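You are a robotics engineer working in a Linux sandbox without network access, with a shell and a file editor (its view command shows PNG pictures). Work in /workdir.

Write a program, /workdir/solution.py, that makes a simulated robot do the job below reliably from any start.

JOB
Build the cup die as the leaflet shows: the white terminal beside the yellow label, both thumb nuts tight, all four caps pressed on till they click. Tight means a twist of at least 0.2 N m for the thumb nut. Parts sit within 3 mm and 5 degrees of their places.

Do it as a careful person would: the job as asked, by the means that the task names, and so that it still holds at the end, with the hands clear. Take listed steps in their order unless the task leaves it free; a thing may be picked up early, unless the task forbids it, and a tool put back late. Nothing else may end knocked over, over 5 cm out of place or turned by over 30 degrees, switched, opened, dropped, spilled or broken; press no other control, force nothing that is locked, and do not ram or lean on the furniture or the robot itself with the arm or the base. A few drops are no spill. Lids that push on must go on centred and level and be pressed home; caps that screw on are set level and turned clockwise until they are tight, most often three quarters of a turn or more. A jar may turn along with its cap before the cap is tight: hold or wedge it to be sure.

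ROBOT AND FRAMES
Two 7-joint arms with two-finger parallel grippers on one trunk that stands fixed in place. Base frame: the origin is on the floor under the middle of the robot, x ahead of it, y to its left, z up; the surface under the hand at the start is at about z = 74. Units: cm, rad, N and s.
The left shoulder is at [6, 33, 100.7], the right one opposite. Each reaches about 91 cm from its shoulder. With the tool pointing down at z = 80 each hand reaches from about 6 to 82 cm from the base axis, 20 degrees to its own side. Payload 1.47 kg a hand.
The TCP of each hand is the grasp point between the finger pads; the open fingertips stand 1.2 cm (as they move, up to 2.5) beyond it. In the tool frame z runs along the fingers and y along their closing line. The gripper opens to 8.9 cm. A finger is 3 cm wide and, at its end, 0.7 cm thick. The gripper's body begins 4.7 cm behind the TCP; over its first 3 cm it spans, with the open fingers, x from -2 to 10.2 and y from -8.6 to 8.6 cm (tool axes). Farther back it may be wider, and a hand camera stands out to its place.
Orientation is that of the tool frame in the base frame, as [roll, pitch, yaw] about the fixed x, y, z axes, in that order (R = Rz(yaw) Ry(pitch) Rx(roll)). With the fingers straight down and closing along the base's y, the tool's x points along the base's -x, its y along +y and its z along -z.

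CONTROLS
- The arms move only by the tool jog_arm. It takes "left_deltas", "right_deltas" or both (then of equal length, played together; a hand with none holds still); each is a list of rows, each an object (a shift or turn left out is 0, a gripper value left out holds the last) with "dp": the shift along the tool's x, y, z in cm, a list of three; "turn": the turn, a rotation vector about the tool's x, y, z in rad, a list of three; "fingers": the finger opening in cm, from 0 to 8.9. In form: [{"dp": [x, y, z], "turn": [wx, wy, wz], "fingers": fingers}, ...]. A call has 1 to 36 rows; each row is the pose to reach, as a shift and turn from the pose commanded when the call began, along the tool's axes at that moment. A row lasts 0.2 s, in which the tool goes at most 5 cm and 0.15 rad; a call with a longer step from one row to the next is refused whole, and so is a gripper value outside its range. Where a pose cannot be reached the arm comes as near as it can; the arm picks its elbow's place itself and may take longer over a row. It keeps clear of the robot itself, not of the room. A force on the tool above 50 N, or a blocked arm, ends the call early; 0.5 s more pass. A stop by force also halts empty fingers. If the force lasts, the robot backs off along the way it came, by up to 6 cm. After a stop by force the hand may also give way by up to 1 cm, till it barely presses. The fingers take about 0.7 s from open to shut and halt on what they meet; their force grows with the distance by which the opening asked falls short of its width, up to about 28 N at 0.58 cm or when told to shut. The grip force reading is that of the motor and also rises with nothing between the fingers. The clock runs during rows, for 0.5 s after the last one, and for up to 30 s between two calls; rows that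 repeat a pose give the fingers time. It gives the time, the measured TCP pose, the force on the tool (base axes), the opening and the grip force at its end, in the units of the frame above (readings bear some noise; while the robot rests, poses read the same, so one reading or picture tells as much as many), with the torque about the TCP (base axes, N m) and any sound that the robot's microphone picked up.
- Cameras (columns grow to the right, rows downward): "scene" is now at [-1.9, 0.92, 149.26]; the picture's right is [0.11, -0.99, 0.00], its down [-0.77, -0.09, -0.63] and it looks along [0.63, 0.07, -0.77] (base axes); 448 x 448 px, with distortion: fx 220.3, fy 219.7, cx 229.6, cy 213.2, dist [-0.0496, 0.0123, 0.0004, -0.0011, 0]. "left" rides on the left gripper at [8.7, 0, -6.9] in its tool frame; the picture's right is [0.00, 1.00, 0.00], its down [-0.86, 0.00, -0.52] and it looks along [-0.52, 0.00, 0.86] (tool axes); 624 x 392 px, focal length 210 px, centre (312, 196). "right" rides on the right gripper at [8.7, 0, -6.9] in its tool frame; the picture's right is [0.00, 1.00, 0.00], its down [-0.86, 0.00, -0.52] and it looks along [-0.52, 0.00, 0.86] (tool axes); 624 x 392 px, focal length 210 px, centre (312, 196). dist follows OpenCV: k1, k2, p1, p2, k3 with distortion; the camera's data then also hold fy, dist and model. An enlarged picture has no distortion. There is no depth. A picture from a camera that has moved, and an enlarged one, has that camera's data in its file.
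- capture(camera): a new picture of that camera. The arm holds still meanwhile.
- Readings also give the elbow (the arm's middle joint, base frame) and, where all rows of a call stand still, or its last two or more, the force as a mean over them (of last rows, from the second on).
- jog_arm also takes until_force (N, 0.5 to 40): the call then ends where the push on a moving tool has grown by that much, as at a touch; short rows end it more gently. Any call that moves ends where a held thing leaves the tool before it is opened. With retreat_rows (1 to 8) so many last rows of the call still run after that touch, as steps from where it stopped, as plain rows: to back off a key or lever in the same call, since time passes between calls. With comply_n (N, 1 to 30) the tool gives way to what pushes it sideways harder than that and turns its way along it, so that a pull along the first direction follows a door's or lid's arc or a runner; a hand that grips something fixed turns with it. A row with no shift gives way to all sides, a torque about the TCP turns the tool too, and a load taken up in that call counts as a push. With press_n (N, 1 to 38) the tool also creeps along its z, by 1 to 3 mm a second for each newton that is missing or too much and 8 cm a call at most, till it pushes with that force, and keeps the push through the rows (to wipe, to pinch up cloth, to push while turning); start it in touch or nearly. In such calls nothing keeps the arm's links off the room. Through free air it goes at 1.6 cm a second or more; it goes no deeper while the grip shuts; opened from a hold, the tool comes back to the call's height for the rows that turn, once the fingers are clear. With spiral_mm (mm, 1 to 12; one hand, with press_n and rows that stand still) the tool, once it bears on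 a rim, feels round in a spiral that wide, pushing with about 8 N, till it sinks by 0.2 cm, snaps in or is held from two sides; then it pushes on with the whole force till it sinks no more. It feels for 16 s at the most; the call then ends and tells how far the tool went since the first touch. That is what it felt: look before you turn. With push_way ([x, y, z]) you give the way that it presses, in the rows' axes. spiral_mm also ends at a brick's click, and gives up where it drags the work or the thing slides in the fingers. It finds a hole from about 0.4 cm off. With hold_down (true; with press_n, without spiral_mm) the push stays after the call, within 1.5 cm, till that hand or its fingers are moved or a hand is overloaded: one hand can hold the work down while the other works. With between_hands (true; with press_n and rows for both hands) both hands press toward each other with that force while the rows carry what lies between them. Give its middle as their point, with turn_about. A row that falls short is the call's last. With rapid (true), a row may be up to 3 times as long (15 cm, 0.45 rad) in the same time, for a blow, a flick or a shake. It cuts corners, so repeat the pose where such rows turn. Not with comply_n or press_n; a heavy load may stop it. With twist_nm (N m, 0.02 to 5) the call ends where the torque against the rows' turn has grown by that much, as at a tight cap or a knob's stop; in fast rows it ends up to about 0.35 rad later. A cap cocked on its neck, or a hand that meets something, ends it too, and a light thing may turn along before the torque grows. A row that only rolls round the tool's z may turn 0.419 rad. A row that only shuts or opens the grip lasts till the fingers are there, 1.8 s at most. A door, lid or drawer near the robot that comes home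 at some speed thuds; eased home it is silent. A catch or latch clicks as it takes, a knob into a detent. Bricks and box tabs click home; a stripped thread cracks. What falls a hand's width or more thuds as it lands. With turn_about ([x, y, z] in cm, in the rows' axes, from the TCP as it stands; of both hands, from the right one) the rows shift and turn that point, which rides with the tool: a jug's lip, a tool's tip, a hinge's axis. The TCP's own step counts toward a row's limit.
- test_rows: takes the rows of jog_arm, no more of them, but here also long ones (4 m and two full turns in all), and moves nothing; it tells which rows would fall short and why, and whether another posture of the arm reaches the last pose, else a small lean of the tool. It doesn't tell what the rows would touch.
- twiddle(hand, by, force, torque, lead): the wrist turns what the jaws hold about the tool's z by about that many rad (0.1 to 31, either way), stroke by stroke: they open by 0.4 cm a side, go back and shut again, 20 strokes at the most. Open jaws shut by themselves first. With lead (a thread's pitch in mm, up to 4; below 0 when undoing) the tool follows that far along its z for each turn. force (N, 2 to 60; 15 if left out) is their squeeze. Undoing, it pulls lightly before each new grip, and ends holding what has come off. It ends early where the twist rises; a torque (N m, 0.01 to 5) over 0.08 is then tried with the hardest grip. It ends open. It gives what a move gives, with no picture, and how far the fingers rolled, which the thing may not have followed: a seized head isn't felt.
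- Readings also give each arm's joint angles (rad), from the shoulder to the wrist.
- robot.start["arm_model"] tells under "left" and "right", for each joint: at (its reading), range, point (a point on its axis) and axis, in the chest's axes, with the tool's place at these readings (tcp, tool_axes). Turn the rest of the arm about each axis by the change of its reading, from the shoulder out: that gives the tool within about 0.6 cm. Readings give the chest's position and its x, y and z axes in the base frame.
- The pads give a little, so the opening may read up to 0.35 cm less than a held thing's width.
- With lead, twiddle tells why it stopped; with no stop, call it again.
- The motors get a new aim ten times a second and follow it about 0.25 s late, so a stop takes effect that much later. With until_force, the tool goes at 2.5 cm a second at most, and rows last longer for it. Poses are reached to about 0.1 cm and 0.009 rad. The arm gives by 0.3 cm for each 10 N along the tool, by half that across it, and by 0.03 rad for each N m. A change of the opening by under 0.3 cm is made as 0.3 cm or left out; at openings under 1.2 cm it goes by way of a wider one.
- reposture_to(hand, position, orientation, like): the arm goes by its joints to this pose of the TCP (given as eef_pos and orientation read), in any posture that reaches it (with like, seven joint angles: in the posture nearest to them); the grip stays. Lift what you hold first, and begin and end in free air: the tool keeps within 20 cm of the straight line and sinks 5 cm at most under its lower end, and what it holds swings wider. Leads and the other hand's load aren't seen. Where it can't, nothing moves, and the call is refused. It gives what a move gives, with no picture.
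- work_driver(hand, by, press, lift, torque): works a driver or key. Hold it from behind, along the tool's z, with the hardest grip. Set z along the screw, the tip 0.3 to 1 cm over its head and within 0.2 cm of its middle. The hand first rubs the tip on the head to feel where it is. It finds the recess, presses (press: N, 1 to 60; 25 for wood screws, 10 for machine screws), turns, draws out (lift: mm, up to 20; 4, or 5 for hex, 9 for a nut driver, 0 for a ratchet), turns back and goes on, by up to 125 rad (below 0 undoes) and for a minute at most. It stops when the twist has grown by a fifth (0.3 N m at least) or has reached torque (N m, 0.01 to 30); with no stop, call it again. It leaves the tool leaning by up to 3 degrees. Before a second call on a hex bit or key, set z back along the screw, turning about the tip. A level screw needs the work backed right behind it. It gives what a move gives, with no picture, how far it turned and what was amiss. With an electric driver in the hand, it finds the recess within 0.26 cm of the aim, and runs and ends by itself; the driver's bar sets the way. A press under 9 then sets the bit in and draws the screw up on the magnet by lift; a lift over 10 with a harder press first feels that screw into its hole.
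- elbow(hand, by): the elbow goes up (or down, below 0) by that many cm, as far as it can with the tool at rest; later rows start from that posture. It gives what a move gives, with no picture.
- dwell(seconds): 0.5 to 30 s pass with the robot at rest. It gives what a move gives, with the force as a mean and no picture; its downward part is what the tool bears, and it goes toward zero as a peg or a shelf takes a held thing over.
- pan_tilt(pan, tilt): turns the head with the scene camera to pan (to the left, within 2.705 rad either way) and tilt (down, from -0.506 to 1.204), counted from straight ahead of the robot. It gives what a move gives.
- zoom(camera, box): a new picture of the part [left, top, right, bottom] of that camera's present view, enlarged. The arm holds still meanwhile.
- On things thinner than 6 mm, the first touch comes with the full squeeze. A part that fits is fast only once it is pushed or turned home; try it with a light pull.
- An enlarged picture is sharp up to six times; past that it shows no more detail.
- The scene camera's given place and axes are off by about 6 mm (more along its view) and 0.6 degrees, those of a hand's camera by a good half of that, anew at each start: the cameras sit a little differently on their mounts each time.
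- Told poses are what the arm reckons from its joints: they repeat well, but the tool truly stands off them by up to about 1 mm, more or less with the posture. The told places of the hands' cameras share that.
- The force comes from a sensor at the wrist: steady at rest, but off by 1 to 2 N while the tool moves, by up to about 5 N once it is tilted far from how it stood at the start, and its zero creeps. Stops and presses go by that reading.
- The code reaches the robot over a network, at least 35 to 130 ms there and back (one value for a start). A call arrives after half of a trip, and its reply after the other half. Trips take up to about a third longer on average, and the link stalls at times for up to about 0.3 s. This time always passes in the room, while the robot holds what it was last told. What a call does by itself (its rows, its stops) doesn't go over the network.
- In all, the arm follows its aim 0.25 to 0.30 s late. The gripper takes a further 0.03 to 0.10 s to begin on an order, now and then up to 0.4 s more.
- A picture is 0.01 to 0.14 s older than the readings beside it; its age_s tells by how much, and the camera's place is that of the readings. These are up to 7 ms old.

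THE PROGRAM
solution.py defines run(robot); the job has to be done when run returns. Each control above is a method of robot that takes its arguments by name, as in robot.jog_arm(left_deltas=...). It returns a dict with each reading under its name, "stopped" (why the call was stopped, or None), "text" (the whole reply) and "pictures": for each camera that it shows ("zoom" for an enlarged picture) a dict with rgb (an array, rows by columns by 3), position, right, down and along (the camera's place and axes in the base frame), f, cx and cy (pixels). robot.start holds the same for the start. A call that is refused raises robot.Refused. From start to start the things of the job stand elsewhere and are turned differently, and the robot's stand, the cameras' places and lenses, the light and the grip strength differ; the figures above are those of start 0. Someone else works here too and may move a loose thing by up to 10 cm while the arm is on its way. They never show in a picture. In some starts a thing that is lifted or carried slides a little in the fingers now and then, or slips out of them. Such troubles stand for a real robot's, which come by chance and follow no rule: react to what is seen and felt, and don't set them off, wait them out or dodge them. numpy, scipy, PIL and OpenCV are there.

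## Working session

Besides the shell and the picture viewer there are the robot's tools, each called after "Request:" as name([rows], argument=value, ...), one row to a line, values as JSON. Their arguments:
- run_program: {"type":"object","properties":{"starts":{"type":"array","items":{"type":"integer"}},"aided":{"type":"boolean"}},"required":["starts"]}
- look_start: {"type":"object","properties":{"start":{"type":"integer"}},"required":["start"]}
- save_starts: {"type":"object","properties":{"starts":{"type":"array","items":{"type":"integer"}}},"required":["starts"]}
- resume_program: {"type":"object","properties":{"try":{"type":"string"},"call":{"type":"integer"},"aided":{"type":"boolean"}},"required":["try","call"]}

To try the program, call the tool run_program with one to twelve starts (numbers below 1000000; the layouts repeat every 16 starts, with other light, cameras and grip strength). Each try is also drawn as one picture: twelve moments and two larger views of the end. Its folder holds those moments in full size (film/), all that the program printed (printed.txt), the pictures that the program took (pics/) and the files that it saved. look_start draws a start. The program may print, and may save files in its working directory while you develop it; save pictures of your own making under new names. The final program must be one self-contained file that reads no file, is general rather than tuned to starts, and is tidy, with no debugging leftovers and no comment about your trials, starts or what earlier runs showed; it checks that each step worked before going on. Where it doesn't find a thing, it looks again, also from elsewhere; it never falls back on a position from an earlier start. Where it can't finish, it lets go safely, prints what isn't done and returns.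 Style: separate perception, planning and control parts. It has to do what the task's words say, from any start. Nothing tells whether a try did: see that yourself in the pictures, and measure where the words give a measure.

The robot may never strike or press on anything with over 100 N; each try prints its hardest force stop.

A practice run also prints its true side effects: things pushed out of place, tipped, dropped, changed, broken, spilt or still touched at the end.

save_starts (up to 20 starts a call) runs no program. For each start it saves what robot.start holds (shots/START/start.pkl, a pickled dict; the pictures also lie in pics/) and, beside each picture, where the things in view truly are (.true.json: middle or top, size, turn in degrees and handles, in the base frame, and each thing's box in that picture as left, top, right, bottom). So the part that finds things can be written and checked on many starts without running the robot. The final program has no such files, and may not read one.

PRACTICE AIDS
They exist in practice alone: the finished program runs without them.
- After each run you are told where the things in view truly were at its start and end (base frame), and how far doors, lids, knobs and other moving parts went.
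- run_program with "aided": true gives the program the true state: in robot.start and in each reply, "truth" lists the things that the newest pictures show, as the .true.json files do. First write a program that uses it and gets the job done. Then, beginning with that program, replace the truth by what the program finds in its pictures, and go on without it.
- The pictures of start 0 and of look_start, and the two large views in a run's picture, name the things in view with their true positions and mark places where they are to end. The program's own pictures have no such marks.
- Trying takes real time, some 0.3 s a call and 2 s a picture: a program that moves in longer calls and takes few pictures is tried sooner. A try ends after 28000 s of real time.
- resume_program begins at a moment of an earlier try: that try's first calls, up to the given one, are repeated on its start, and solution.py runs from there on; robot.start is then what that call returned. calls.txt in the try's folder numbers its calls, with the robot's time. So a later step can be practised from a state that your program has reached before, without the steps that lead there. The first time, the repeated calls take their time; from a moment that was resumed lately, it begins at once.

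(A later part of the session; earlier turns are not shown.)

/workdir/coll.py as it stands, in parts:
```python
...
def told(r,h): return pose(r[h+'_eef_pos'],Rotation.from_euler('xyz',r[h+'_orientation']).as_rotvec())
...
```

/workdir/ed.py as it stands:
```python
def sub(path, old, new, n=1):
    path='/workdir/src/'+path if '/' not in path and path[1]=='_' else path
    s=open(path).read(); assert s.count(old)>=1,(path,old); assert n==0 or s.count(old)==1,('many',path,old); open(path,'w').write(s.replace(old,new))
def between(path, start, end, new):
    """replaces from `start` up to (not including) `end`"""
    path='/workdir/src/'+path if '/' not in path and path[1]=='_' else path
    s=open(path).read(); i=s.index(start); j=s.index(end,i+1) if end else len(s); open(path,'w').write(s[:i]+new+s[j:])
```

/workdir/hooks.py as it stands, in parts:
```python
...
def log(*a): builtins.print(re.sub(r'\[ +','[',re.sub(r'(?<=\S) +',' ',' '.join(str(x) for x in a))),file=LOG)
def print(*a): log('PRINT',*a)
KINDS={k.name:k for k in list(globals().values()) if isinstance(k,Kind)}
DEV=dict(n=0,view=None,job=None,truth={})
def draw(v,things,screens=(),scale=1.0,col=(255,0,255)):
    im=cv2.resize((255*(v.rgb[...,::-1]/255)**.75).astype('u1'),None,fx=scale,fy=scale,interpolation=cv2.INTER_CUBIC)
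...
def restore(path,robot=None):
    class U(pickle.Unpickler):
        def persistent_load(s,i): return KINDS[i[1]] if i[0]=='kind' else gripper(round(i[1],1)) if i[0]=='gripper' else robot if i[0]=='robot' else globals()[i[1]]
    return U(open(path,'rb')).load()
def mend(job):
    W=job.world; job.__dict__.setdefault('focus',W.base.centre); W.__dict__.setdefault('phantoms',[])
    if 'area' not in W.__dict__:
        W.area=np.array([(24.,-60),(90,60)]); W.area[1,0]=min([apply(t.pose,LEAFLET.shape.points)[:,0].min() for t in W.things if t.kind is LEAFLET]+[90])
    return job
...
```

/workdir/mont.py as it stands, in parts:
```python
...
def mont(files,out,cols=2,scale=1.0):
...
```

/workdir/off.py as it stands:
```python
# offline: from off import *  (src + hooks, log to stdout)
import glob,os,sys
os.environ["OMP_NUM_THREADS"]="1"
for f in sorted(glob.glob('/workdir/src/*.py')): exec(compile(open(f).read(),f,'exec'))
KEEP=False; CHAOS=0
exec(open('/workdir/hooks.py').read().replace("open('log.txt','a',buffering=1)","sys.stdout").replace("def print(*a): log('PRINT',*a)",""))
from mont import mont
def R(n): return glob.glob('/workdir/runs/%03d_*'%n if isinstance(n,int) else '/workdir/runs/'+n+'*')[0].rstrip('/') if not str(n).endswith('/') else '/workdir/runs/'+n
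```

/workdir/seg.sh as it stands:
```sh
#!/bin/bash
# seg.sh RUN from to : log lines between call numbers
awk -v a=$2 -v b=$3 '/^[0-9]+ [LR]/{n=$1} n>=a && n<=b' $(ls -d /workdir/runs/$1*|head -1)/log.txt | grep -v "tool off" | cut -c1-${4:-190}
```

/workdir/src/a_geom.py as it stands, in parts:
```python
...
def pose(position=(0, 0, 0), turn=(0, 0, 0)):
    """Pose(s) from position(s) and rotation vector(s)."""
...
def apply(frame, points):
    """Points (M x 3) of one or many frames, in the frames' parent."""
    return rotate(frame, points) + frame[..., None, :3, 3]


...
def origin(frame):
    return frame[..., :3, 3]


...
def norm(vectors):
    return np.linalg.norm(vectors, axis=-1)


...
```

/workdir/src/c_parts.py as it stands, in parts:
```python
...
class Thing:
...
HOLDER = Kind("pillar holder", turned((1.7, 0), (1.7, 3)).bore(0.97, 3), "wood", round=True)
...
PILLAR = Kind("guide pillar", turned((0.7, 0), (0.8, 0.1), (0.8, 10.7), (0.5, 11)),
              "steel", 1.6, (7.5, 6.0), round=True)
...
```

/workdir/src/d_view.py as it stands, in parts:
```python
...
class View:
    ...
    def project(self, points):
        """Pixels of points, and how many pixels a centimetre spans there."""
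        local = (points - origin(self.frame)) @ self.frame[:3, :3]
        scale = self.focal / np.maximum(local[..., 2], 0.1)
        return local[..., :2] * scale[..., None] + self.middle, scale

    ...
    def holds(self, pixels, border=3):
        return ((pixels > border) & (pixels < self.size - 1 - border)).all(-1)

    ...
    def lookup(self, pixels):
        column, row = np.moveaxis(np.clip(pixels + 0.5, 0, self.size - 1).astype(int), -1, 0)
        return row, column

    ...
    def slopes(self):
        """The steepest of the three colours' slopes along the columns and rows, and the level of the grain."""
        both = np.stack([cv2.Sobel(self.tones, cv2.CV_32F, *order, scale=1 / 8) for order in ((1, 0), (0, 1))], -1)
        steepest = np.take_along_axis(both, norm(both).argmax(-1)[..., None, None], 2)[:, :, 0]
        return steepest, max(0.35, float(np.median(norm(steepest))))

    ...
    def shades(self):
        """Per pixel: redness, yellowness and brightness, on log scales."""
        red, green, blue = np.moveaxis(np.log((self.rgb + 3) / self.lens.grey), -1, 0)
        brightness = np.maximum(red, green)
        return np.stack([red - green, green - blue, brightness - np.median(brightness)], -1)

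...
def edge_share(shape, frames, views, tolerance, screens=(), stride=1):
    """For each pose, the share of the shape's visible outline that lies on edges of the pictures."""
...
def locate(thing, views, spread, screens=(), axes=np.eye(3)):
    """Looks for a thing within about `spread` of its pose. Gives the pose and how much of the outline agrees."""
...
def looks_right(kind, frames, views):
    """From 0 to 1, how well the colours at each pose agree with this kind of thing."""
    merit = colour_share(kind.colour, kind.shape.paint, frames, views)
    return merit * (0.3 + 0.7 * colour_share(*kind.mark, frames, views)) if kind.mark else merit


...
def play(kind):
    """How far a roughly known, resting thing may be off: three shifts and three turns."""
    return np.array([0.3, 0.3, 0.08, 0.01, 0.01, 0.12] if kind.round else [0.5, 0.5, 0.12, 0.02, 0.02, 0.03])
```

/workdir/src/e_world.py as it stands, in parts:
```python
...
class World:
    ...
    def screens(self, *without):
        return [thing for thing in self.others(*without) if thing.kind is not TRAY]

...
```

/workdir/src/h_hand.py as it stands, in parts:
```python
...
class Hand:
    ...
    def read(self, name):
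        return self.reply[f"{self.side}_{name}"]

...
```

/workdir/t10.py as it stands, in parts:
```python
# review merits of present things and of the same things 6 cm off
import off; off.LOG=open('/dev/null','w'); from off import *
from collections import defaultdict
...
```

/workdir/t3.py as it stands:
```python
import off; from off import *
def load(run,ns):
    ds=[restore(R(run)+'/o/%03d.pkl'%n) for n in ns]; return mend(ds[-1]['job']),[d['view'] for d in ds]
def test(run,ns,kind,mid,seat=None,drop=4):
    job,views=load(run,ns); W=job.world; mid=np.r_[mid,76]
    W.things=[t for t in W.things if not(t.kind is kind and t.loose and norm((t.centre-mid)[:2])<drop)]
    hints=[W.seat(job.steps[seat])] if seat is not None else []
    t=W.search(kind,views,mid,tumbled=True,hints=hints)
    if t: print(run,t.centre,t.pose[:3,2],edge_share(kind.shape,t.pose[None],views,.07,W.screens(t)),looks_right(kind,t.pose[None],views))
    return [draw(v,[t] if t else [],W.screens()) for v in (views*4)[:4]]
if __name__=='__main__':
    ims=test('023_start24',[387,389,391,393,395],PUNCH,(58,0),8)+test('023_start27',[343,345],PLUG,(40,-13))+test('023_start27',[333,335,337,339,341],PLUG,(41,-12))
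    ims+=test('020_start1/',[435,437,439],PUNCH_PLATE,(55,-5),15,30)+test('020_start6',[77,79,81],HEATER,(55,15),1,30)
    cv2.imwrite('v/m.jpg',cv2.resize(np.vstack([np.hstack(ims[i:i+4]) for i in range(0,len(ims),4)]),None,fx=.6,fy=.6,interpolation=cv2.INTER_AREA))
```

View /workdir/start0/pics/000_scene.png

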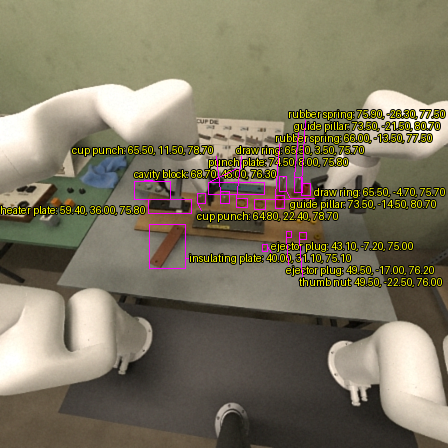

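```bash
cd /workdir; ls runs/024_start27/o | head -40 | tr '\n' ' '; ./seg.sh 024_start27 1 70 150 | grep -v '^[0-9]* [LR] [0-9]*r' | head -70; ls runs/024_start27/pics | head -5
```

```text
003.jpg 003.pkl 005.jpg 005.pkl 007.jpg 007.pkl 009.jpg 009.pkl 011.jpg 011.pkl 013.jpg 013.pkl 016.jpg 016.pkl 018.jpg 018.pkl 020.jpg 020.pkl 022.jpg 022.pkl 024.jpg 024.pkl 026.jpg 026.pkl 028.jpg 028.pkl 030.jpg 030.pkl 032.jpg 032.pkl 034.jpg 034.pkl 036.jpg 036.pkl 039.jpg 039.pkl 041.jpg 041.pkl 043.jpg 043.pkl    search die base None 2.2s
   search die base None 1.5s
   search die base [58.59 3.21 78.98] lean 1 1.1s
   calibrate 0.85 [58.44 3.13 76.84] [-0.32 0.27 -0.63]
   calibrate 0.85 [58.44 3.13 76.83] [-0.32 0.26 -0.62]
   calibrate 0.85 [58.49 3.06 76.73] [0.15 -0.02 -0.05]
   calibrate 0.86 [58.5 3.05 76.75] [0.15 -0.04 -0.06]
   search punch plate [79.61 3.11 75.75] lean 0 err[0.11 0.11 -0.05] 9.9s
   search heater plate [68.31 29.12 75.74] lean 0 err[0.01 0.12 -0.06] 15.4s
   search insulating plate [42.64 32.81 74.34] lean 1 err[0.04 0.11 -0.06] 7.8s
   search cavity block [80.29 38.62 76.25] lean 1 err[-0.01 0.12 -0.05] 16.6s
   search rubber spring [70.34 -15.42 77.45] lean 0 err[-0.06 0.18 -0.05] 7.4s
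   search rubber spring [70.85 -25.38 77.45] lean 0 err[-0.15 0.12 -0.05] 6.5s
   search draw ring [70.4 -9.57 75.65] lean 0 err[-0.1 0.13 -0.05] 6.4s
   search draw ring [70.6 -1.4 75.65] lean 0 err[0.1 0.1 -0.05] 4.3s
   search cup punch [56.33 21.85 78.7 ] lean 0 err[0.03 0.15 -0. ] 9.0s
   search cup punch [46.38 -1.49 77.5 ] lean 0 err[-0.22 0.11 -0. ] 19.0s
   search pillar holder [78.33 -19.3 76.6 ] lean 1 5.4s
   locate[search_holders] guide pillar share 0.53 d[0.11 -0.03 -0. ] turn[0.2 -0.4 0. ] err[-0. 0.2 -0.1]
   search guide pillar [78.5 -19.3 80.6] lean 1 err[-0. 0.2 -0.1] 7.7s
   search pillar holder None 6.2s
   search guide pillar None 6.2s
   search thumb nut [54.31 -27.41 75.95] lean 0 err[-0.19 0.09 -0.05] 5.1s
   search thumb nut [54.37 -33.41 75.95] lean 0 3.1s
   search pillar cap [62.36 -32.85 75.96] lean 0 7.0s
   search pillar cap [62.32 -26.84 75.96] lean 0 3.8s
   search ejector plug [47.33 -14.6 74.95] lean 0 err[-0.07 -0. -0.05] 8.4s
   search ejector plug [54.46 -21.94 76.15] lean 0 err[-0.04 0.06 -0.05] 5.3s
   search punch cap [65.65 -16.03 75.96] lean 0 err[-0.05 0.17 -0.04] 6.1s
   search punch cap [62.25 -21.34 75.96] lean 0 5.6s
   locate[sight_die] die share 0.74 d[0.01 -0.02 0. ] turn[-0. -0. 0.]
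   review missing ['guide pillar'] 27s
   search pillar holder None 6.0s
   search guide pillar [82.55 -1.02 80.63] lean 48 99.8s
   search pillar holder None 1.4s
   search guide pillar [86.26 1.46 80.97] lean 27 120.1s
   scrutinise guide pillar True 156s
=== insulating plate (checkpoint 68, real 580s)
   plan_pick left cost 0.4 direct True p[42.91 33.49 76.38] head -111 tilt 1 hold [-0.75 0. 2.43] 2.1s
   refine insulating plate merit 0.96 at [42.61 32.63 74.34] lean 0.6 err[0.01 -0.07 -0.06]
000_left.json
000_left.png
000_right.json
000_right.png
000_scene.json
```

```bash
cd /workdir; cat > t12.py <<'E'
from t3 import *
run='024_start27'
ns=[int(f[-7:-4]) for f in sorted(glob.glob(R(run)+'/o/*.pkl'))][:12]; print(ns)
_,views=load(run,ns)
job=restore(R(run)+'/ck/068.pkl'); W=job.world
for v in views: v.lens=job.hands[0 if v.told[1,3]>0 else 1].lens
mid=np.array([78.5,-23,79]); ims=[]
for v in views:
    px,sc=v.project(mid)
    if v.holds(px,0):
        im=draw(v,[],scale=1); ims.append(im)
        for y in(-19.3,-26.3):
            h=Thing(HOLDER,pose((78.4,y,75.15))); f,s=locate(h,[v],play(HOLDER)); p=Thing(PILLAR,f)
            print(y,origin(f),s,looks_right(HOLDER,f[None],[v]),np.median(v.shades[v.lookup(v.project(apply(f,HOLDER.shape.paint))[0])],0), locate(p,[v],(0.1, 0.1, 0.1, 0.015, 0.015, 0.01))[1])
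mont(ims,'v/m.jpg',2,1.2)
E
python t12.py
```

```text
[3, 5, 7, 9, 11, 13, 16, 18, 20, 22, 24, 26]Traceback (most recent call last):
  File "/workdir/t12.py", line 4, in <module>
    _,views=load(run,ns)
            ~~~~^^^^^^^^
  File "/workdir/t3.py", line 3, in load
    ds=[restore(R(run)+'/o/%03d.pkl'%n) for n in ns]; return mend(ds[-1]['job']),[d['view'] for d in ds]
                                                             ~~~~^^^^^^^^^^^^^^^
  File "<string>", line 105, in mend
AttributeError: 'NoneType' object has no attribute 'centre'
```

View /workdir/v/m.jpg

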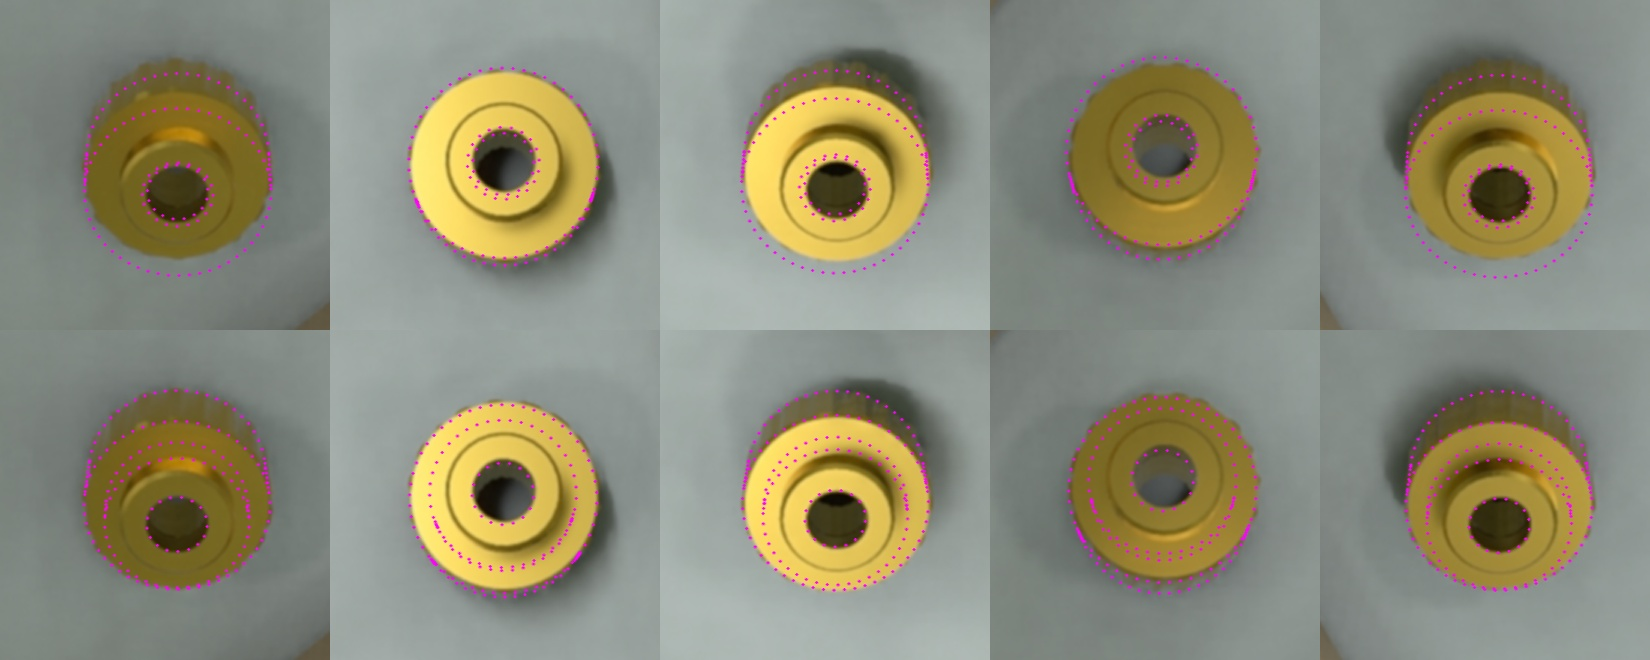

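```bash
cd /workdir; python - <<'E'
from ed import *
between('hooks.py',"def mend(job):","def checkpoint","def mend(job):\n    job.world.__dict__.pop('area',None); return job\n")
E
python t12.py
```

```text
[3, 5, 7, 9, 11, 13, 16, 18, 20, 22, 24, 26]
   locate[<module>] pillar holder share 0.53 d[0.02 0.03 -0.04] turn[0.4 -0.4 0. ]
   locate[<module>] guide pillar share 0.49 d[0.15 -0.02 0.03] turn[-0.9 0. -0. ]
-19.3 [ 78.43 -19.26  75.11] 0.5303501013366145 [0.95] [ 0.31  0.44 -0.25] 0.49140046181314445
   locate[<module>] pillar holder share 0.51 d[0.04 0.03 -0.01] turn[-0.4 0. 0. ]
   locate[<module>] guide pillar share 0.47 d[0.09 -0.07 0.04] turn[-0.2 0.3 -0. ]
-26.3 [ 78.44 -26.28  75.14] 0.5086505986319309 [0.89] [ 0.3   0.45 -0.23] 0.471408329196818
   locate[<module>] pillar holder share 0.79 d[-0.18 -0.13 -0.06] turn[0.2 -0.9 0. ]
   locate[<module>] guide pillar share 0.07 d[-0.03 0.03 -0. ] turn[-0.3 -0.8 -0. ]
-19.3 [ 78.25 -19.43  75.09] 0.7855539550993141 [0.73] [ 0.31  0.52 -0.58] 0.06644368541977944
   locate[<module>] pillar holder share 0.59 d[-0.12 -0.09 -0.03] turn[0. -0.5 0. ]
   locate[<module>] guide pillar share 0.53 d[0.11 0.09 0.03] turn[-0. 0.3 -0. ]
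-26.3 [ 78.3  -26.39  75.12] 0.5876120101398803 [0.84] [ 0.29  0.42 -0.4 ] 0.5304627354959084
```

View /workdir/v/m.jpg

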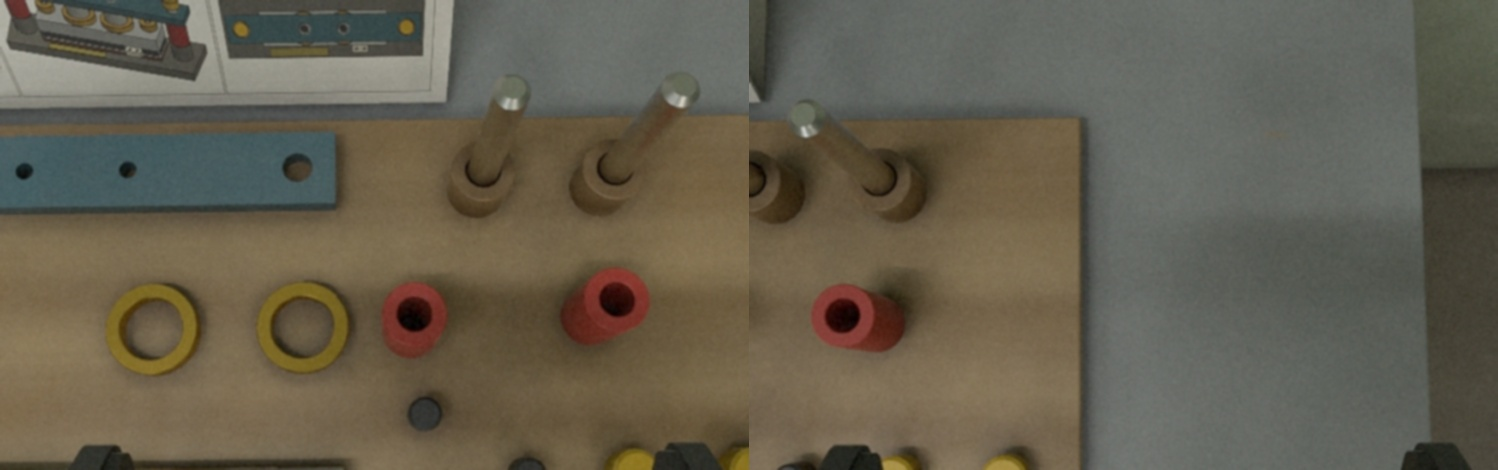

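```bash
cd /workdir; cat > t13.py <<'E'
from t3 import *
off.LOG=open('/dev/null','w')
for run in sorted(glob.glob('runs/024_*')):
    run=run[5:]
    fs=sorted(glob.glob(R(run)+'/o/*.pkl'))
    g=[]
    for f in fs[:12:3]+fs[40:200:30]:
        v=restore(f)['view']; g.append(np.median(norm(v.slopes[0])))
    print(run,np.round(g,2))
    for m in re.finditer(r'^(\d+) [LR] [^\n]*\n((?:   [^\n]*\n)*?)   search ([a-z ]+) (\[[^\n]*)\n   scrutinise [a-z ]+ True',open(R(run)+'/log.txt').read(),re.M):
        n=int(m[1]); ns=[int(f[-7:-4]) for f in fs]; before=[k for k in ns if k<=n+1][-5:]; after=[k for k in ns if k>n+1]
        if not after: continue
        _,views=load(run,before); W=restore(R(run)+'/o/%03d.pkl'%after[0])['job'].world
        c=np.array(m[4][1:m[4].index(']')].split(),float); ts=[t for t in W.things if t.kind.name==m[3] and norm(t.centre-c)<.1]
        if ts: t=ts[0]; print('  ',n,m[3],m[4],'share %.2f looks %.2f'%(edge_share(t.kind.shape,t.pose[None],views,.07,W.screens(t))[0],looks_right(t.kind,t.pose[None],views)[0]))
E
python t13.py; python - <<'E'
import pickle,numpy as np
np.set_printoptions(precision=2,suppress=True)
s=pickle.load(open('/workdir/shots/0/start.pkl','rb')); m=s['arm_model']['left']
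for k in m: print(k,np.array(m[k]))
E
```

```text
024_start18 [0.52 0.55 0.55 0.56 0.78 0.76 0.86 0.86 0.73 0.73]
at [ 1.07 -0.5  -0.41  2.13 -0.19  1.48 -2.41]
range [[-3.05  3.05]
 [-2.02  2.06]
 [-3.05  3.05]
 [-0.05  3.16]
 [-3.05  3.05]
 [-1.66  3.11]
 [-3.05  3.05]]
point [[ 6.   33.    0.  ]
 [ 6.   33.    0.  ]
 [-0.67 45.31 25.74]
 [ 3.2  42.59 28.04]
 [30.22 20.62 32.5 ]
 [30.22 20.62 32.5 ]
 [35.91 15.59 22.79]]
axis [[ 0.    0.   -1.  ]
 [ 0.88  0.48  0.  ]
 [ 0.23 -0.42 -0.88]
 [ 0.64  0.75 -0.19]
 [-0.75  0.66  0.09]
 [ 0.66  0.75  0.  ]
 [-0.   -0.    1.  ]]
slides [False False False False False False False]
tcp [35.91 15.6   7.81]
tool_axes [[-1. -0. -0.]
 [-0.  1.  0.]
 [ 0.  0. -1.]]Traceback (most recent call last):
  File "/workdir/t13.py", line 13, in <module>
    _,views=load(run,before); W=restore(R(run)+'/o/%03d.pkl'%after[0])['job'].world
            ~~~~^^^^^^^^^^^^
  File "/workdir/t3.py", line 3, in load
    ds=[restore(R(run)+'/o/%03d.pkl'%n) for n in ns]; return mend(ds[-1]['job']),[d['view'] for d in ds]
        ~~~~~~~^^^^^^^^^^^^^^^^^^^^^^^^
  File "<string>", line 103, in restore
FileNotFoundError: [Errno 2] No such file or directory: '/workdir/runs/024_start18/o/031.pkl'
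```

```bash
cd /workdir; sed -i 's/ns=\[int(f\[-7:-4\]) for f in fs\]/ns=sorted(int(os.path.basename(f)[:-4]) for f in fs)/' t13.py; python t13.py
```

```text
024_start18 [0.52 0.55 0.55 0.56 0.78 0.76 0.86 0.86 0.73 0.73]
   79 insulating plate [31.91 22.25 74.39] lean 0 err[0.01 0.15 -0.01] 50.8s share 0.94 looks 1.00
   139 heater plate [62.85 14.84 76.43] lean 3 err[-0.05 0.24 0.13] 22.8s share 0.82 looks 0.97
   263 cavity block [61.14 8.72 76.92] lean 12 err[0.04 0.22 0.12] 50.5s share 0.82 looks 0.99
   480 draw ring [65.96 6.53 75.82] lean 0 err[0.16 0.13 0.12] 21.5s share 0.82 looks 1.00
   539 cup punch [64.08 28.28 78.87] lean 0 err[-0.02 0.18 0.17] 21.0s share 0.86 looks 0.96
024_start21 [0.45 0.51 0.52 0.56 0.82 0.56 0.67 0.64]
   78 insulating plate [41.2 2.24 74.4 ] lean 0 err[-0. 0.04 0. ] 38.7s share 0.91 looks 0.98
   127 heater plate [59.4 21.14 75.8 ] lean 0 err[0. 0.04 -0. ] 25.5s share 0.87 looks 0.96
   179 ejector plug [53.41 -26.2 76.2 ] lean 0 err[0.11 -0. 0. ] 58.7s share 0.93 looks 1.00
   290 cavity block [59.96 10.78 77.27] lean 158 err[0.06 0.08 0.07] 38.3s share 0.89 looks 0.99
   381 cavity block [60.2 13.61 76.46] lean 178 err[-0. 0.01 0.16] 17.2s share 0.81 looks 0.99
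024_start23 [0.4  0.43 0.38 0.38 0.6  0.49 0.28 0.38 0.43 0.56]
   79 heater plate [49.62 24.82 75.71] lean 1 err[-0.08 -0.08 -0.09] 47.3s share 0.89 looks 0.97
   111 heater plate [43.36 1.06 75.05] lean 14 err[-0.04 -0.04 -0.15] 38.0s share 0.86 looks 1.00
   122 ejector plug [38.46 -1.08 74.91] lean 0 err[-0.04 0.02 -0.09] 56.3s share 0.89 looks 0.90
   240 cavity block [59.89 16.45 76.95] lean 18 err[-0.01 0.05 -0.25] 50.5s share 0.78 looks 0.99
   292 thumb nut [42.51 -25.96 74.71] lean 0 err[0.01 0.04 -0.09] 24.4s share 0.65 looks 0.98
   382 thumb nut [47.29 6.21 76.41] lean 91 err[-0.01 0.01 -0.19] 23.4s share 0.76 looks 0.65
   496 cup punch [63.77 1.79 78.66] lean 0 err[-0.03 -0.01 -0.04] 29.1s share 0.89 looks 1.00
   568 draw ring [64.95 -12.96 75.61] lean 0 err[-0.05 0.04 -0.09] 29.5s share 0.91 looks 1.00
   616 guide pillar [63.68 2.95 75.91] lean 90 err[-0.02 0.05 -0.09] 75.1s share 0.87 looks 0.97
024_start24 [0.44 0.47 0.46 0.52 0.56 0.48 0.79 0.45 0.51 0.53]
   58 insulating plate [41.6 29.23 74.45] lean 0 err[0. 0.03 0.05] 51.5s share 0.92 looks 0.98
   90 insulating plate [41.08 1.6 75.07] lean 16 err[-0.02 0.1 -0.03] 41.8s share 0.89 looks 0.98
   139 heater plate [69.26 28.26 76.75] lean 26 err[0.06 -0.04 -0.15] 18.0s share 0.82 looks 0.96
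   191 ejector plug [46.93 -12.45 75.04] lean 0 err[0.03 0.05 0.04] 51.9s share 0.88 looks 0.90
   252 ejector plug [50.14 3.5 75.04] lean 0 64.5s share 0.88 looks 0.93
   321 cavity block [73.39 21.68 76.34] lean 0 err[-0.01 -0.02 0.04] 32.5s share 0.90 looks 0.99
   374 thumb nut [47.32 -1.02 74.85] lean 0 err[0.12 -0.02 0.05] 20.0s share 0.88 looks 0.98
   431 thumb nut [52.4 -5.43 76.04] lean 0 20.3s share 0.90 looks 1.00
   513 cup punch [68.29 7.73 78.8 ] lean 0 err[-0.01 0.03 0.1 ] 25.7s share 0.93 looks 1.00
   650 rubber spring [65.69 8.52 77.54] lean 0 err[0.09 0.02 0.04] 42.4s share 0.85 looks 0.97
   724 punch plate [67.83 19.69 75.92] lean 0 err[-0.07 -0.01 0.12] 18.1s share 0.88 looks 0.89
   782 pillar cap [49.64 18.13 75.29] lean 90 20.8s share 0.87 looks 1.00
   871 punch cap [61.56 -19.71 76.05] lean 0 err[0.06 -0.01 0.05] 51.1s share 0.92 looks 0.97
   899 pillar cap [49.81 -4.87 75.29] lean 90 32.6s share 0.75 looks 1.00
   945 pillar cap [59.59 -29.47 76.05] lean 0 21.0s share 0.91 looks 1.00
   1001 punch cap [44.32 0.2 74.85] lean 180 err[0.12 -0. 0.05] 24.6s share 0.91 looks 1.00
   1087 punch cap [68.81 -5.46 76.05] lean 0 26.7s share 0.94 looks 0.96
024_start25 [0.57 0.59 0.41 0.37 0.7  0.71 0.94 0.93 0.63 0.81]
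   61 insulating plate [51.07 33.97 75.64] lean 0 err[-0.03 -0.03 0.04] 59.0s share 0.86 looks 0.99
   94 insulating plate [41.39 4.99 75.5 ] lean 7 err[-0.01 -0.01 0. ] 34.1s share 0.90 looks 0.99
   196 ejector plug [49.43 -21.99 76.23] lean 0 err[-0.07 0.01 0.03] 68.9s share 0.89 looks 1.00
   207 ejector plug [40.38 -3.08 75.03] lean 0 err[-0.02 0.02 0.03] 77.1s share 0.89 looks 0.93
   239 ejector plug [46.57 4.55 76.23] lean 0 err[-0.03 0.05 0.03] 48.0s share 0.92 looks 0.97
   338 cavity block [66.22 24.03 76.33] lean 0 err[-0.08 0.03 0.03] 18.1s share 0.84 looks 0.98
   465 cup punch [43.83 5.42 77.59] lean 0 err[0.03 0.02 0.09] 27.7s share 0.87 looks 1.00
   513 draw ring [61.28 5.27 75.73] lean 0 err[-0.02 -0.03 0.03] 42.2s share 0.86 looks 1.00
   582 rubber spring [51.68 -17.81 77.53] lean 0 err[-0.02 -0.01 0.03] 28.2s share 0.86 looks 0.99
   636 guide pillar [73.55 -26.61 80.56] lean 0 err[-0.05 -0.01 -0.14] 4.5s share 0.86 looks 0.55
   688 rubber spring [43.69 16.01 76.33] lean 0 err[-0.01 0.01 0.03] 41.4s share 0.93 looks 0.95
   783 punch plate [74.38 3.08 75.83] lean 0 err[0.08 -0.02 0.03] 15.2s share 0.85 looks 0.95
   918 punch cap [63.67 -10.57 76.04] lean 0 26.2s share 0.93 looks 0.96
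024_start26 [0.86 0.96 0.89 1.05 1.16 0.89 1.01 1.09 1.13 0.85]
   68 guide pillar [49.85 -21.35 76.47] lean 90 104.8s share 0.77 looks 1.00
   127 insulating plate [42.6 21.98 74.44] lean 0 err[0.1 -0.12 0.04] 20.4s share 0.91 looks 0.98
   178 insulating plate [39.69 19.26 74.43] lean 0 err[-0.01 -0.04 0.03] 33.4s share 0.90 looks 0.98
   237 heater plate [55.65 19.01 75.83] lean 0 err[0.05 -0.09 0.03] 42.4s share 0.84 looks 0.99
   269 heater plate [33.49 3.8 74.63] lean 0 err[-0.01 -0.1 0.03] 28.3s share 0.79 looks 0.99
   345 ejector plug [43.4 -14.97 75.03] lean 0 err[0. -0.07 0.03] 45.6s share 0.91 looks 0.92
   437 ejector plug [42.55 -20.6 74.93] lean 90 err[-0.05 -0.1 0.03] 32.7s share 0.80 looks 0.98
   549 ejector plug [41.08 -12.27 74.93] lean 90 err[-0.02 -0.07 0.03] 33.8s share 0.80 looks 0.96
   706 thumb nut [47.19 -44.37 76.03] lean 0 16.3s share 0.92 looks 0.99
   790 cup punch [38.71 -5.92 75.79] lean 96 err[0.01 -0.02 -0.01] 37.5s share 0.75 looks 1.00
024_start27 [0.47 0.5  0.88 1.05 0.67 1.14 0.78 0.84 0.98 0.57]
   67 guide pillar [86.26 1.46 80.97] lean 27 120.1s share 0.61 looks 0.87
   120 heater plate [68.14 24.85 75.75] lean 0 err[-0.06 0.05 -0.05] 20.9s share 0.85 looks 0.98
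   218 ejector plug [54.44 -21.9 76.15] lean 180 err[-0.06 0.1 -0.05] 73.6s share 0.83 looks 1.00
   317 cavity block [67.13 4.4 76.89] lean 8 err[0.03 0.1 -0.11] 39.0s share 0.86 looks 1.00
   328 guide pillar [86.44 13.84 77.69] lean 93 64.8s share 0.60 looks 0.95
   411 thumb nut [47.31 -10.9 74.75] lean 0 17.2s share 0.87 looks 0.98
   485 cup punch [47.32 4.32 75.72] lean 101 err[-0.08 0.12 -0.08] 27.3s share 0.73 looks 1.00
   563 draw ring [68.97 4.02 75.65] lean 0 err[-0.03 0.02 -0.05] 22.2s share 0.87 looks 1.00
024_start28 [0.72 0.78 0.63 0.71 0.8  1.12 0.94 0.93]
   79 insulating plate [49.71 4.89 75. ] lean 17 err[0.01 -0.01 -0.2 ] 40.9s share 0.89 looks 0.99
   171 heater plate [72.05 26.07 76.8 ] lean 8 err[0.05 -0.03 -0.2 ] 20.4s share 0.85 looks 0.97
   219 ejector plug [46.18 3.2 74.73] lean 90 err[-0.02 0. -0.17] 61.6s share 0.71 looks 0.96
   242 ejector plug [44.16 -4.06 74.69] lean 89 err[-0.04 -0.06 -0.21] 76.2s share 0.81 looks 0.98
```

```bash
cd /workdir; ./seg.sh 024_start27 176 262 170 | grep -v 'locate\[' | head -90
```

```text
176 L 4r p[58.49 5.9 82.03] F[-1.3 0.4 17.9] w0.00
177 L 4r p[58.47 5.91 82.03] F[-0.6 0.6 24.4] w0.00
178 L 4r p[58.46 5.91 82.03] F[-1.7 1. 29.9] w0.00
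179 L 4r p[58.45 5.93 82.04] F[-1.5 1.2 35.6] w0.00
180 L 4r p[58.44 5.94 82.04] F[-0.5 0.7 40.2] w0.00
181 L 4r p[58.43 5.94 82.04] F[-1.3 1.5 45.6] w0.00
182 L 2r p[58.42 5.95 82.04] F[-0.5 0.2 47.6] w0.00
183 L 9r p[58.41 5.9 82.05] F[0.4 0.1 1.3] w0.00
PRINT pressed 0.15435484068615324 False
184 L 4r p[58.47 5.95 83.95] F[-0.3 0.1 0.3] w0.00
   part [0.03 0.02 -0.03]
=== right ejector plug (checkpoint 185, real 1071s)
   plan_pick right cost 0.3 direct True p[54.46 -21.93 79. ] head 180 tilt -0 hold [0. 0. 3.85] 1.6s
186 L 11r p[54.9 7.75 99.81] F[-0.4 0.1 0.7] w0.00
187 L repostu p[29.94 52.02 103.96] F[0.3 -0.1 0.5] w0.00
188 R 18r f8.9 p[54.56 -22.03 83.8 ] F[0.2 0.2 -0.2] w8.89
   refine ejector plug merit 0.99 at [54.51 -21.86 76.15] lean 0.0 err[0.01 0.14 -0.05]
190 R 5r f3.2 p[54.54 -21.89 80.14] F[0.1 -0.2 0. ] w3.19
   refine ejector plug merit 0.97 at [54.55 -21.87 76.15] lean 0.0 err[0.05 0.13 -0.05]
192 R 3r p[54.71 -21.99 80.06] F[0.1 0.2 -0.2] w3.19
193 R 4r until_=5 p[54.58 -21.99 79.04] F[0.2 -0.1 -0.2] w3.19
194 R 1r f0.0 p[54.58 -21.99 79.04] F[0.1 0. -0.1] w1.80
   held 0.97 d[-0.17 -0.01 0.17] turn[0.2 -1.2 0. ] err[0.05 0.09 -0.07]
   plan_put p[58.41 -0.02 81.41] head -180 tilt -0 c0.0 0.1s
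CHAOS drop right ejector plug row 3 of 19 at [53.78 -21.2 77.85]
196 R 6r f2.7 p[51.38 -17.86 80.75] F[0.2 0. -0.2] w2.64
197 R 1r f0.0 p[51.4 -17.87 80.76] F[0.3 0. -0.1] w0.00
=== MISHAP right ejector plug: chaos (checkpoint 197, real 1094s)
PRINT right ejector plug: chaos
198 R 4r until_=15 p[51.42 -17.86 81.79] F[0. 0.2 -0.2] w0.00
199 R 26r f8.9 p[45.4 -13.34 102.82] F[0.2 0.2 -0.2] w8.89
201 R 14r f8.9 p[50.39 -26.63 99.28] F[0.6 -0.4 0.5] w8.89
203 R 14r f8.9 p[52.01 -17.61 104.85] F[0.8 -0.3 0.2] w8.89
205 R 14r f8.9 p[44.5 -10.5 95.49] F[1.5 -0.2 -0.8] w8.89 j3=1.0
207 R 15r f8.9 p[49.21 -25.12 102.88] F[0.2 0.2 -0.1] w8.89
   review missing ['ejector plug'] 29s
   search ejector plug [54.45 -21.87 76.15] lean 180 err[-0.05 0.13 -0.05] 60.0s
209 R 19r p[51.47 -23. 86.93] F[0.2 -0.2 0. ] w8.89
210 R 18r f8.9 p[53.46 -21.09 90.76] F[0.4 0. -0.5] w8.89 j3=0.9
212 R 15r f8.9 p[53.06 -28.58 86. ] F[0.9 -0.9 0.3] w8.89 j3=0.9
214 R 15r f8.9 p[52.25 -22.51 91.67] F[0.7 -0.4 -0.4] w8.89 j3=0.9
216 R 16r f8.9 p[50.21 -16.37 82.34] F[1.2 -0.1 -1.2] w8.89 j3=0.8
218 R 16r f8.9 p[53.97 -23.17 90.82] F[0.3 -0.3 -0.4] w8.89 j3=0.9
   search ejector plug [54.44 -21.9 76.15] lean 180 err[-0.06 0.1 -0.05] 73.6s
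   scrutinise ejector plug True 112s
=== right ejector plug (checkpoint 219, real 1315s)
   plan_pick right cost 19.0 direct False p[53.19 -21.48 78.22] head -18 tilt -40 hold [-0.32 0. 1.67] 12.9s
220 R 22r p[53.54 -22.34 87.16] F[1.2 -0.8 -0.5] w8.89 j3=1.2
221 R 22r f8.9 p[53.22 -21.56 83.05] F[2.2 -1. -1. ] w8.89 j3=1.2
   refine ejector plug merit 0.89 at [54.36 -21.99 76.15] lean 180.0 err[-0.14 0.01 -0.05]
223 R 5r f3.2 p[53.15 -21.65 79.56] F[2.4 -0.8 -0.9] w3.19 j3=1.1
   refine ejector plug merit 0.75 at [54.31 -21.97 76.15] lean 180.0 err[-0.19 0.03 -0.05]
225 R 3r p[53.13 -21.65 79.52] F[2.2 -0.9 -1. ] w3.19 j3=1.1
226 R 4r until_=5 p[53.12 -21.63 78.3 ] F[2.3 -1.1 -0.8] w3.19 j3=1.0
227 R 1r f0.0 p[53.11 -21.64 78.3 ] F[2. -1.1 -1. ] w1.80 j3=1.0
   held 0.79 d[-0.09 0.01 0.11] turn[-0. -0.4 0. ] err[-0.05 0.05 -0.09]
   plan_put p[43.06 -11.05 77.22] head -135 tilt 25 c14.8 2.7s
   plan_put p[42.93 -13.17 77.1 ] head -135 tilt 30 c15.4 2.1s
229 R 28r p[43.11 -11.03 79.25] F[1.2 -1.2 -0.6] w1.80 j3=1.3
230 R 9r until_=4 p[43.12 -11.02 77.32] F[1.2 -1.6 0.5] w1.80 j3=1.2 STOP 9: touch
231 R 1r f2.6 p[43.12 -11.02 77.32] F[1.4 -1.2 -0.1] w2.64 j3=1.2
   plan_pick right cost 7.6 direct False p[44.82 -9.16 76.86] head -135 tilt -10 hold [-2.13 -0. 2.43] 2.4s
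232 R 22r until_=15 p[43.14 -10.98 87.31] F[1.3 -1.2 -0.2] w2.64 j3=1.7
233 R 6r p[44.89 -10.01 102.02] F[2.3 -1.7 -0.1] w2.64 j3=2.1
234 R repostu p[29.97 -52.03 103.99] F[-0.3 -0.6 -0.5] w2.64
235 R 20r f8.9 p[44.85 -9.16 82.18] F[-0.9 0. -1. ] w8.89
   refine ejector plug merit 0.95 at [43.96 -10.67 74.84] lean 90.1 err[-0.04 0.13 -0.06]
237 R 5r f3.2 p[45.14 -9.71 78.75] F[-0.8 -0.1 -1.2] w3.19
   refine ejector plug merit 0.94 at [43.96 -10.67 74.84] lean 90.1 err[-0.04 0.13 -0.06]
239 R 3r p[45.02 -9.58 78.66] F[-0.7 -0.1 -1.1] w3.19
240 R 5r until_=5 p[45.05 -9.57 76.94] F[-0.7 0. -1.1] w3.19
241 R 1r f0.0 p[45.04 -9.57 76.94] F[-0.9 0.2 -0.8] w1.76
   held 0.93 d[-0.12 0.01 0.13] turn[-0. 0.7 -0.2] err[-0.06 0.15 -0.08]
   plan_put p[40.82 -8.92 77.13] head 135 tilt 65 c5.4 2.8s
   plan_put p[40.95 -9.04 77.3 ] head 135 tilt 60 c5.2 3.0s
243 R 22r p[41.09 -9.05 79.32] F[1.8 -0.6 -2.6] w1.76
244 R 10r until_=4 p[41.07 -9.01 77.4 ] F[1.8 -0.6 -2.1] w1.76 STOP 9: touch
245 R 1r f2.6 p[41.07 -9.14 77.42] F[1.8 -0.7 -2. ] w2.55
   plan_pick right cost 0.1 direct True p[41.77 -9.64 77.8 ] head -150 tilt -0 hold [-0. 0. 3.85] 3.5s
246 R 23r f8.9 p[41.84 -9.8 82.47] F[-0.2 -0.3 -1.1] w8.89
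   refine ejector plug merit 0.92 at [41.59 -9.48 74.95] lean 0.1 err[-0.11 0.12 -0.05]
248 R 5r f3.2 p[41.66 -9.51 79.02] F[-0.2 -0.3 -0.8] w3.17
   refine ejector plug merit 0.90 at [41.63 -9.43 74.95] lean 0.1 err[-0.07 0.17 -0.05]
250 R 3r p[41.71 -9.51 78.91] F[0. -0.4 -0.8] w3.17
251 R 4r until_=5 p[41.75 -9.5 77.83] F[-0.3 -0.3 -1.1] w3.17
252 R 1r f0.0 p[41.74 -9.52 77.82] F[-0.4 -0.3 -1. ] w1.80
   held 0.94 d[-0.21 0.01 0.2 ] turn[-0. -1.6 -0. ] err[0.04 0.2 -0.05]
   plan_put p[58.35 0.24 81.35] head -120 tilt -0 c0.1 0.3s
254 R 18r p[58.4 0.21 84.75] F[-0.2 -0.2 -1.4] w1.80
   held 0.94 d[0.03 0. -0.03] turn[0. 0. 0.] err[-0.01 0.14 -0.01]
```

```bash
cd /workdir; cat > t14.py <<'E'
from t3 import *
ims=[]
for n in (188,190,235,237,246,248,210,212,214,216,218,221):
    d=restore(R('024_start27')+'/o/%03d.pkl'%n); v=d['view']; W=d['job'].world
    c=np.array([54.5,-21.9,76.15] if n<230 else [43.96,-10.67,74.84] if n<240 else [41.6,-9.45,74.95])
    px,sc=v.project(c); im=draw(v,[]); r=1.7*sc
    ims.append(cv2.resize(cv2.getRectSubPix(im,(int(2*r),int(2*r)),tuple(px)),(300,300),interpolation=cv2.INTER_CUBIC))
mont(ims,'v/m.jpg',6,1)
E
python t14.py
```

```text
Traceback (most recent call last):
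  File "/workdir/t14.py", line 4, in <module>
    d=restore(R('024_start27')+'/o/%03d.pkl'%n); v=d['view']; W=d['job'].world
  File "<string>", line 103, in restore
FileNotFoundError: [Errno 2] No such file or directory: '/workdir/runs/024_start27/o/188.pkl'
```

View /workdir/v/m.jpg

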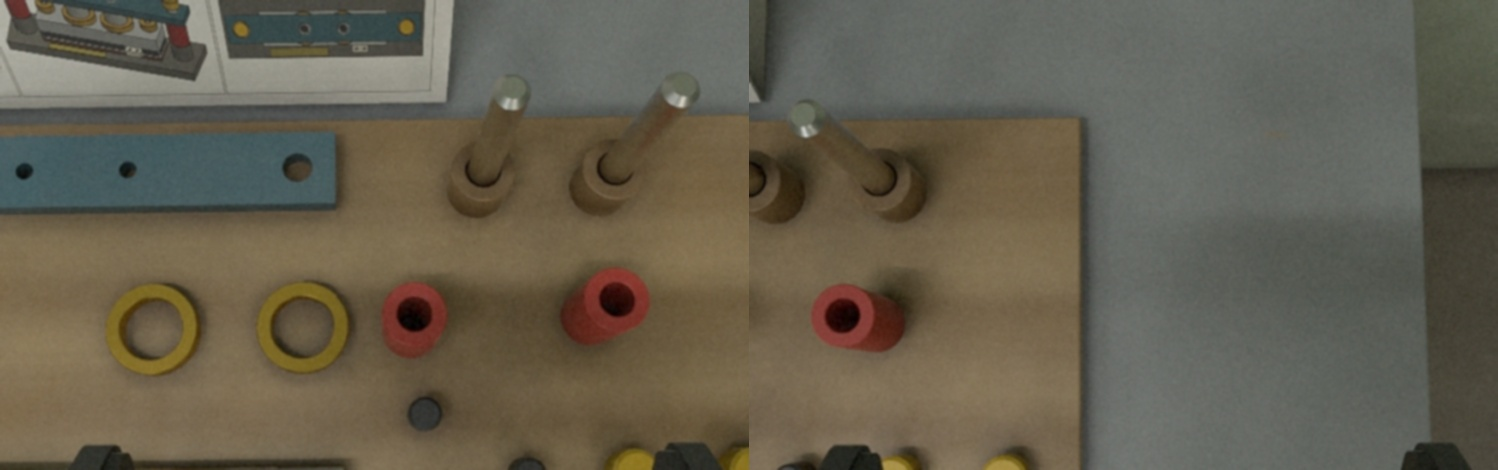

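```bash
cd /workdir; sed -i 's/(188,190,235,237,246,248,210,212,214,216,218,221)/(189,191,236,238,247,249,211,213,215,217,219,222)/' t14.py; python t14.py
```

```text
(no output)
```

View /workdir/v/m.jpg

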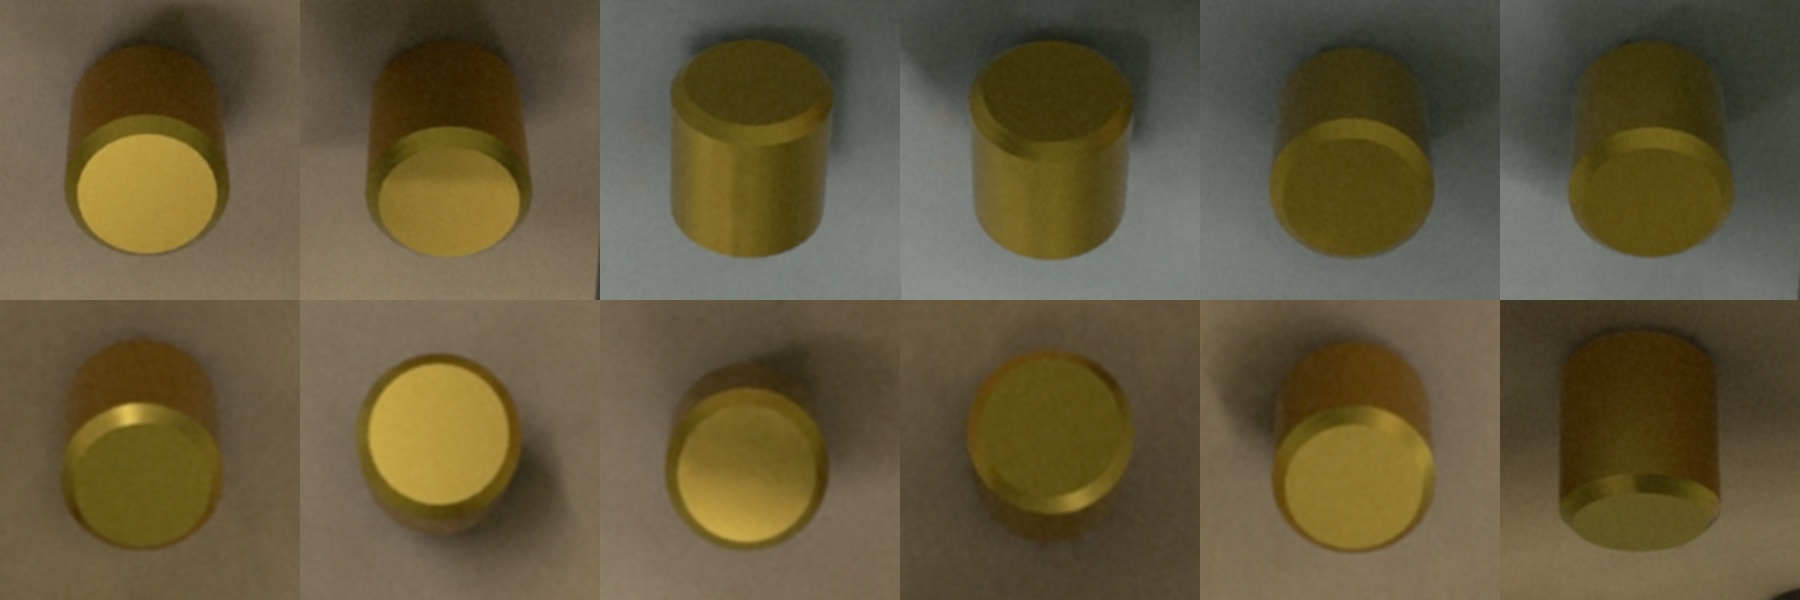

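```bash
cd /workdir; cat > t14.py <<'E'
from t3 import *
ims=[]
for run,n0,c in (('024_start23',617,(63.68,2.95,75.91)),('024_start26',69,(49.85,-21.35,76.47))):
  ns=sorted(int(os.path.basename(f)[:-4]) for f in glob.glob(R(run)+'/o/*.pkl')); ns=[k for k in ns if k<=n0][-4:]
  for n in ns:
    d=restore(R(run)+'/o/%03d.pkl'%n); v=d['view']; W=d['job'].world
    px,sc=v.project(np.array(c)); im=draw(v,[]); r=7*sc
    ims.append(cv2.resize(cv2.getRectSubPix(im,(int(2*r),int(2*r)),tuple(px)),(480,480),interpolation=cv2.INTER_CUBIC))
mont(ims,'v/m.jpg',4,1)
E
python t14.py
```

```text
(no output)
```

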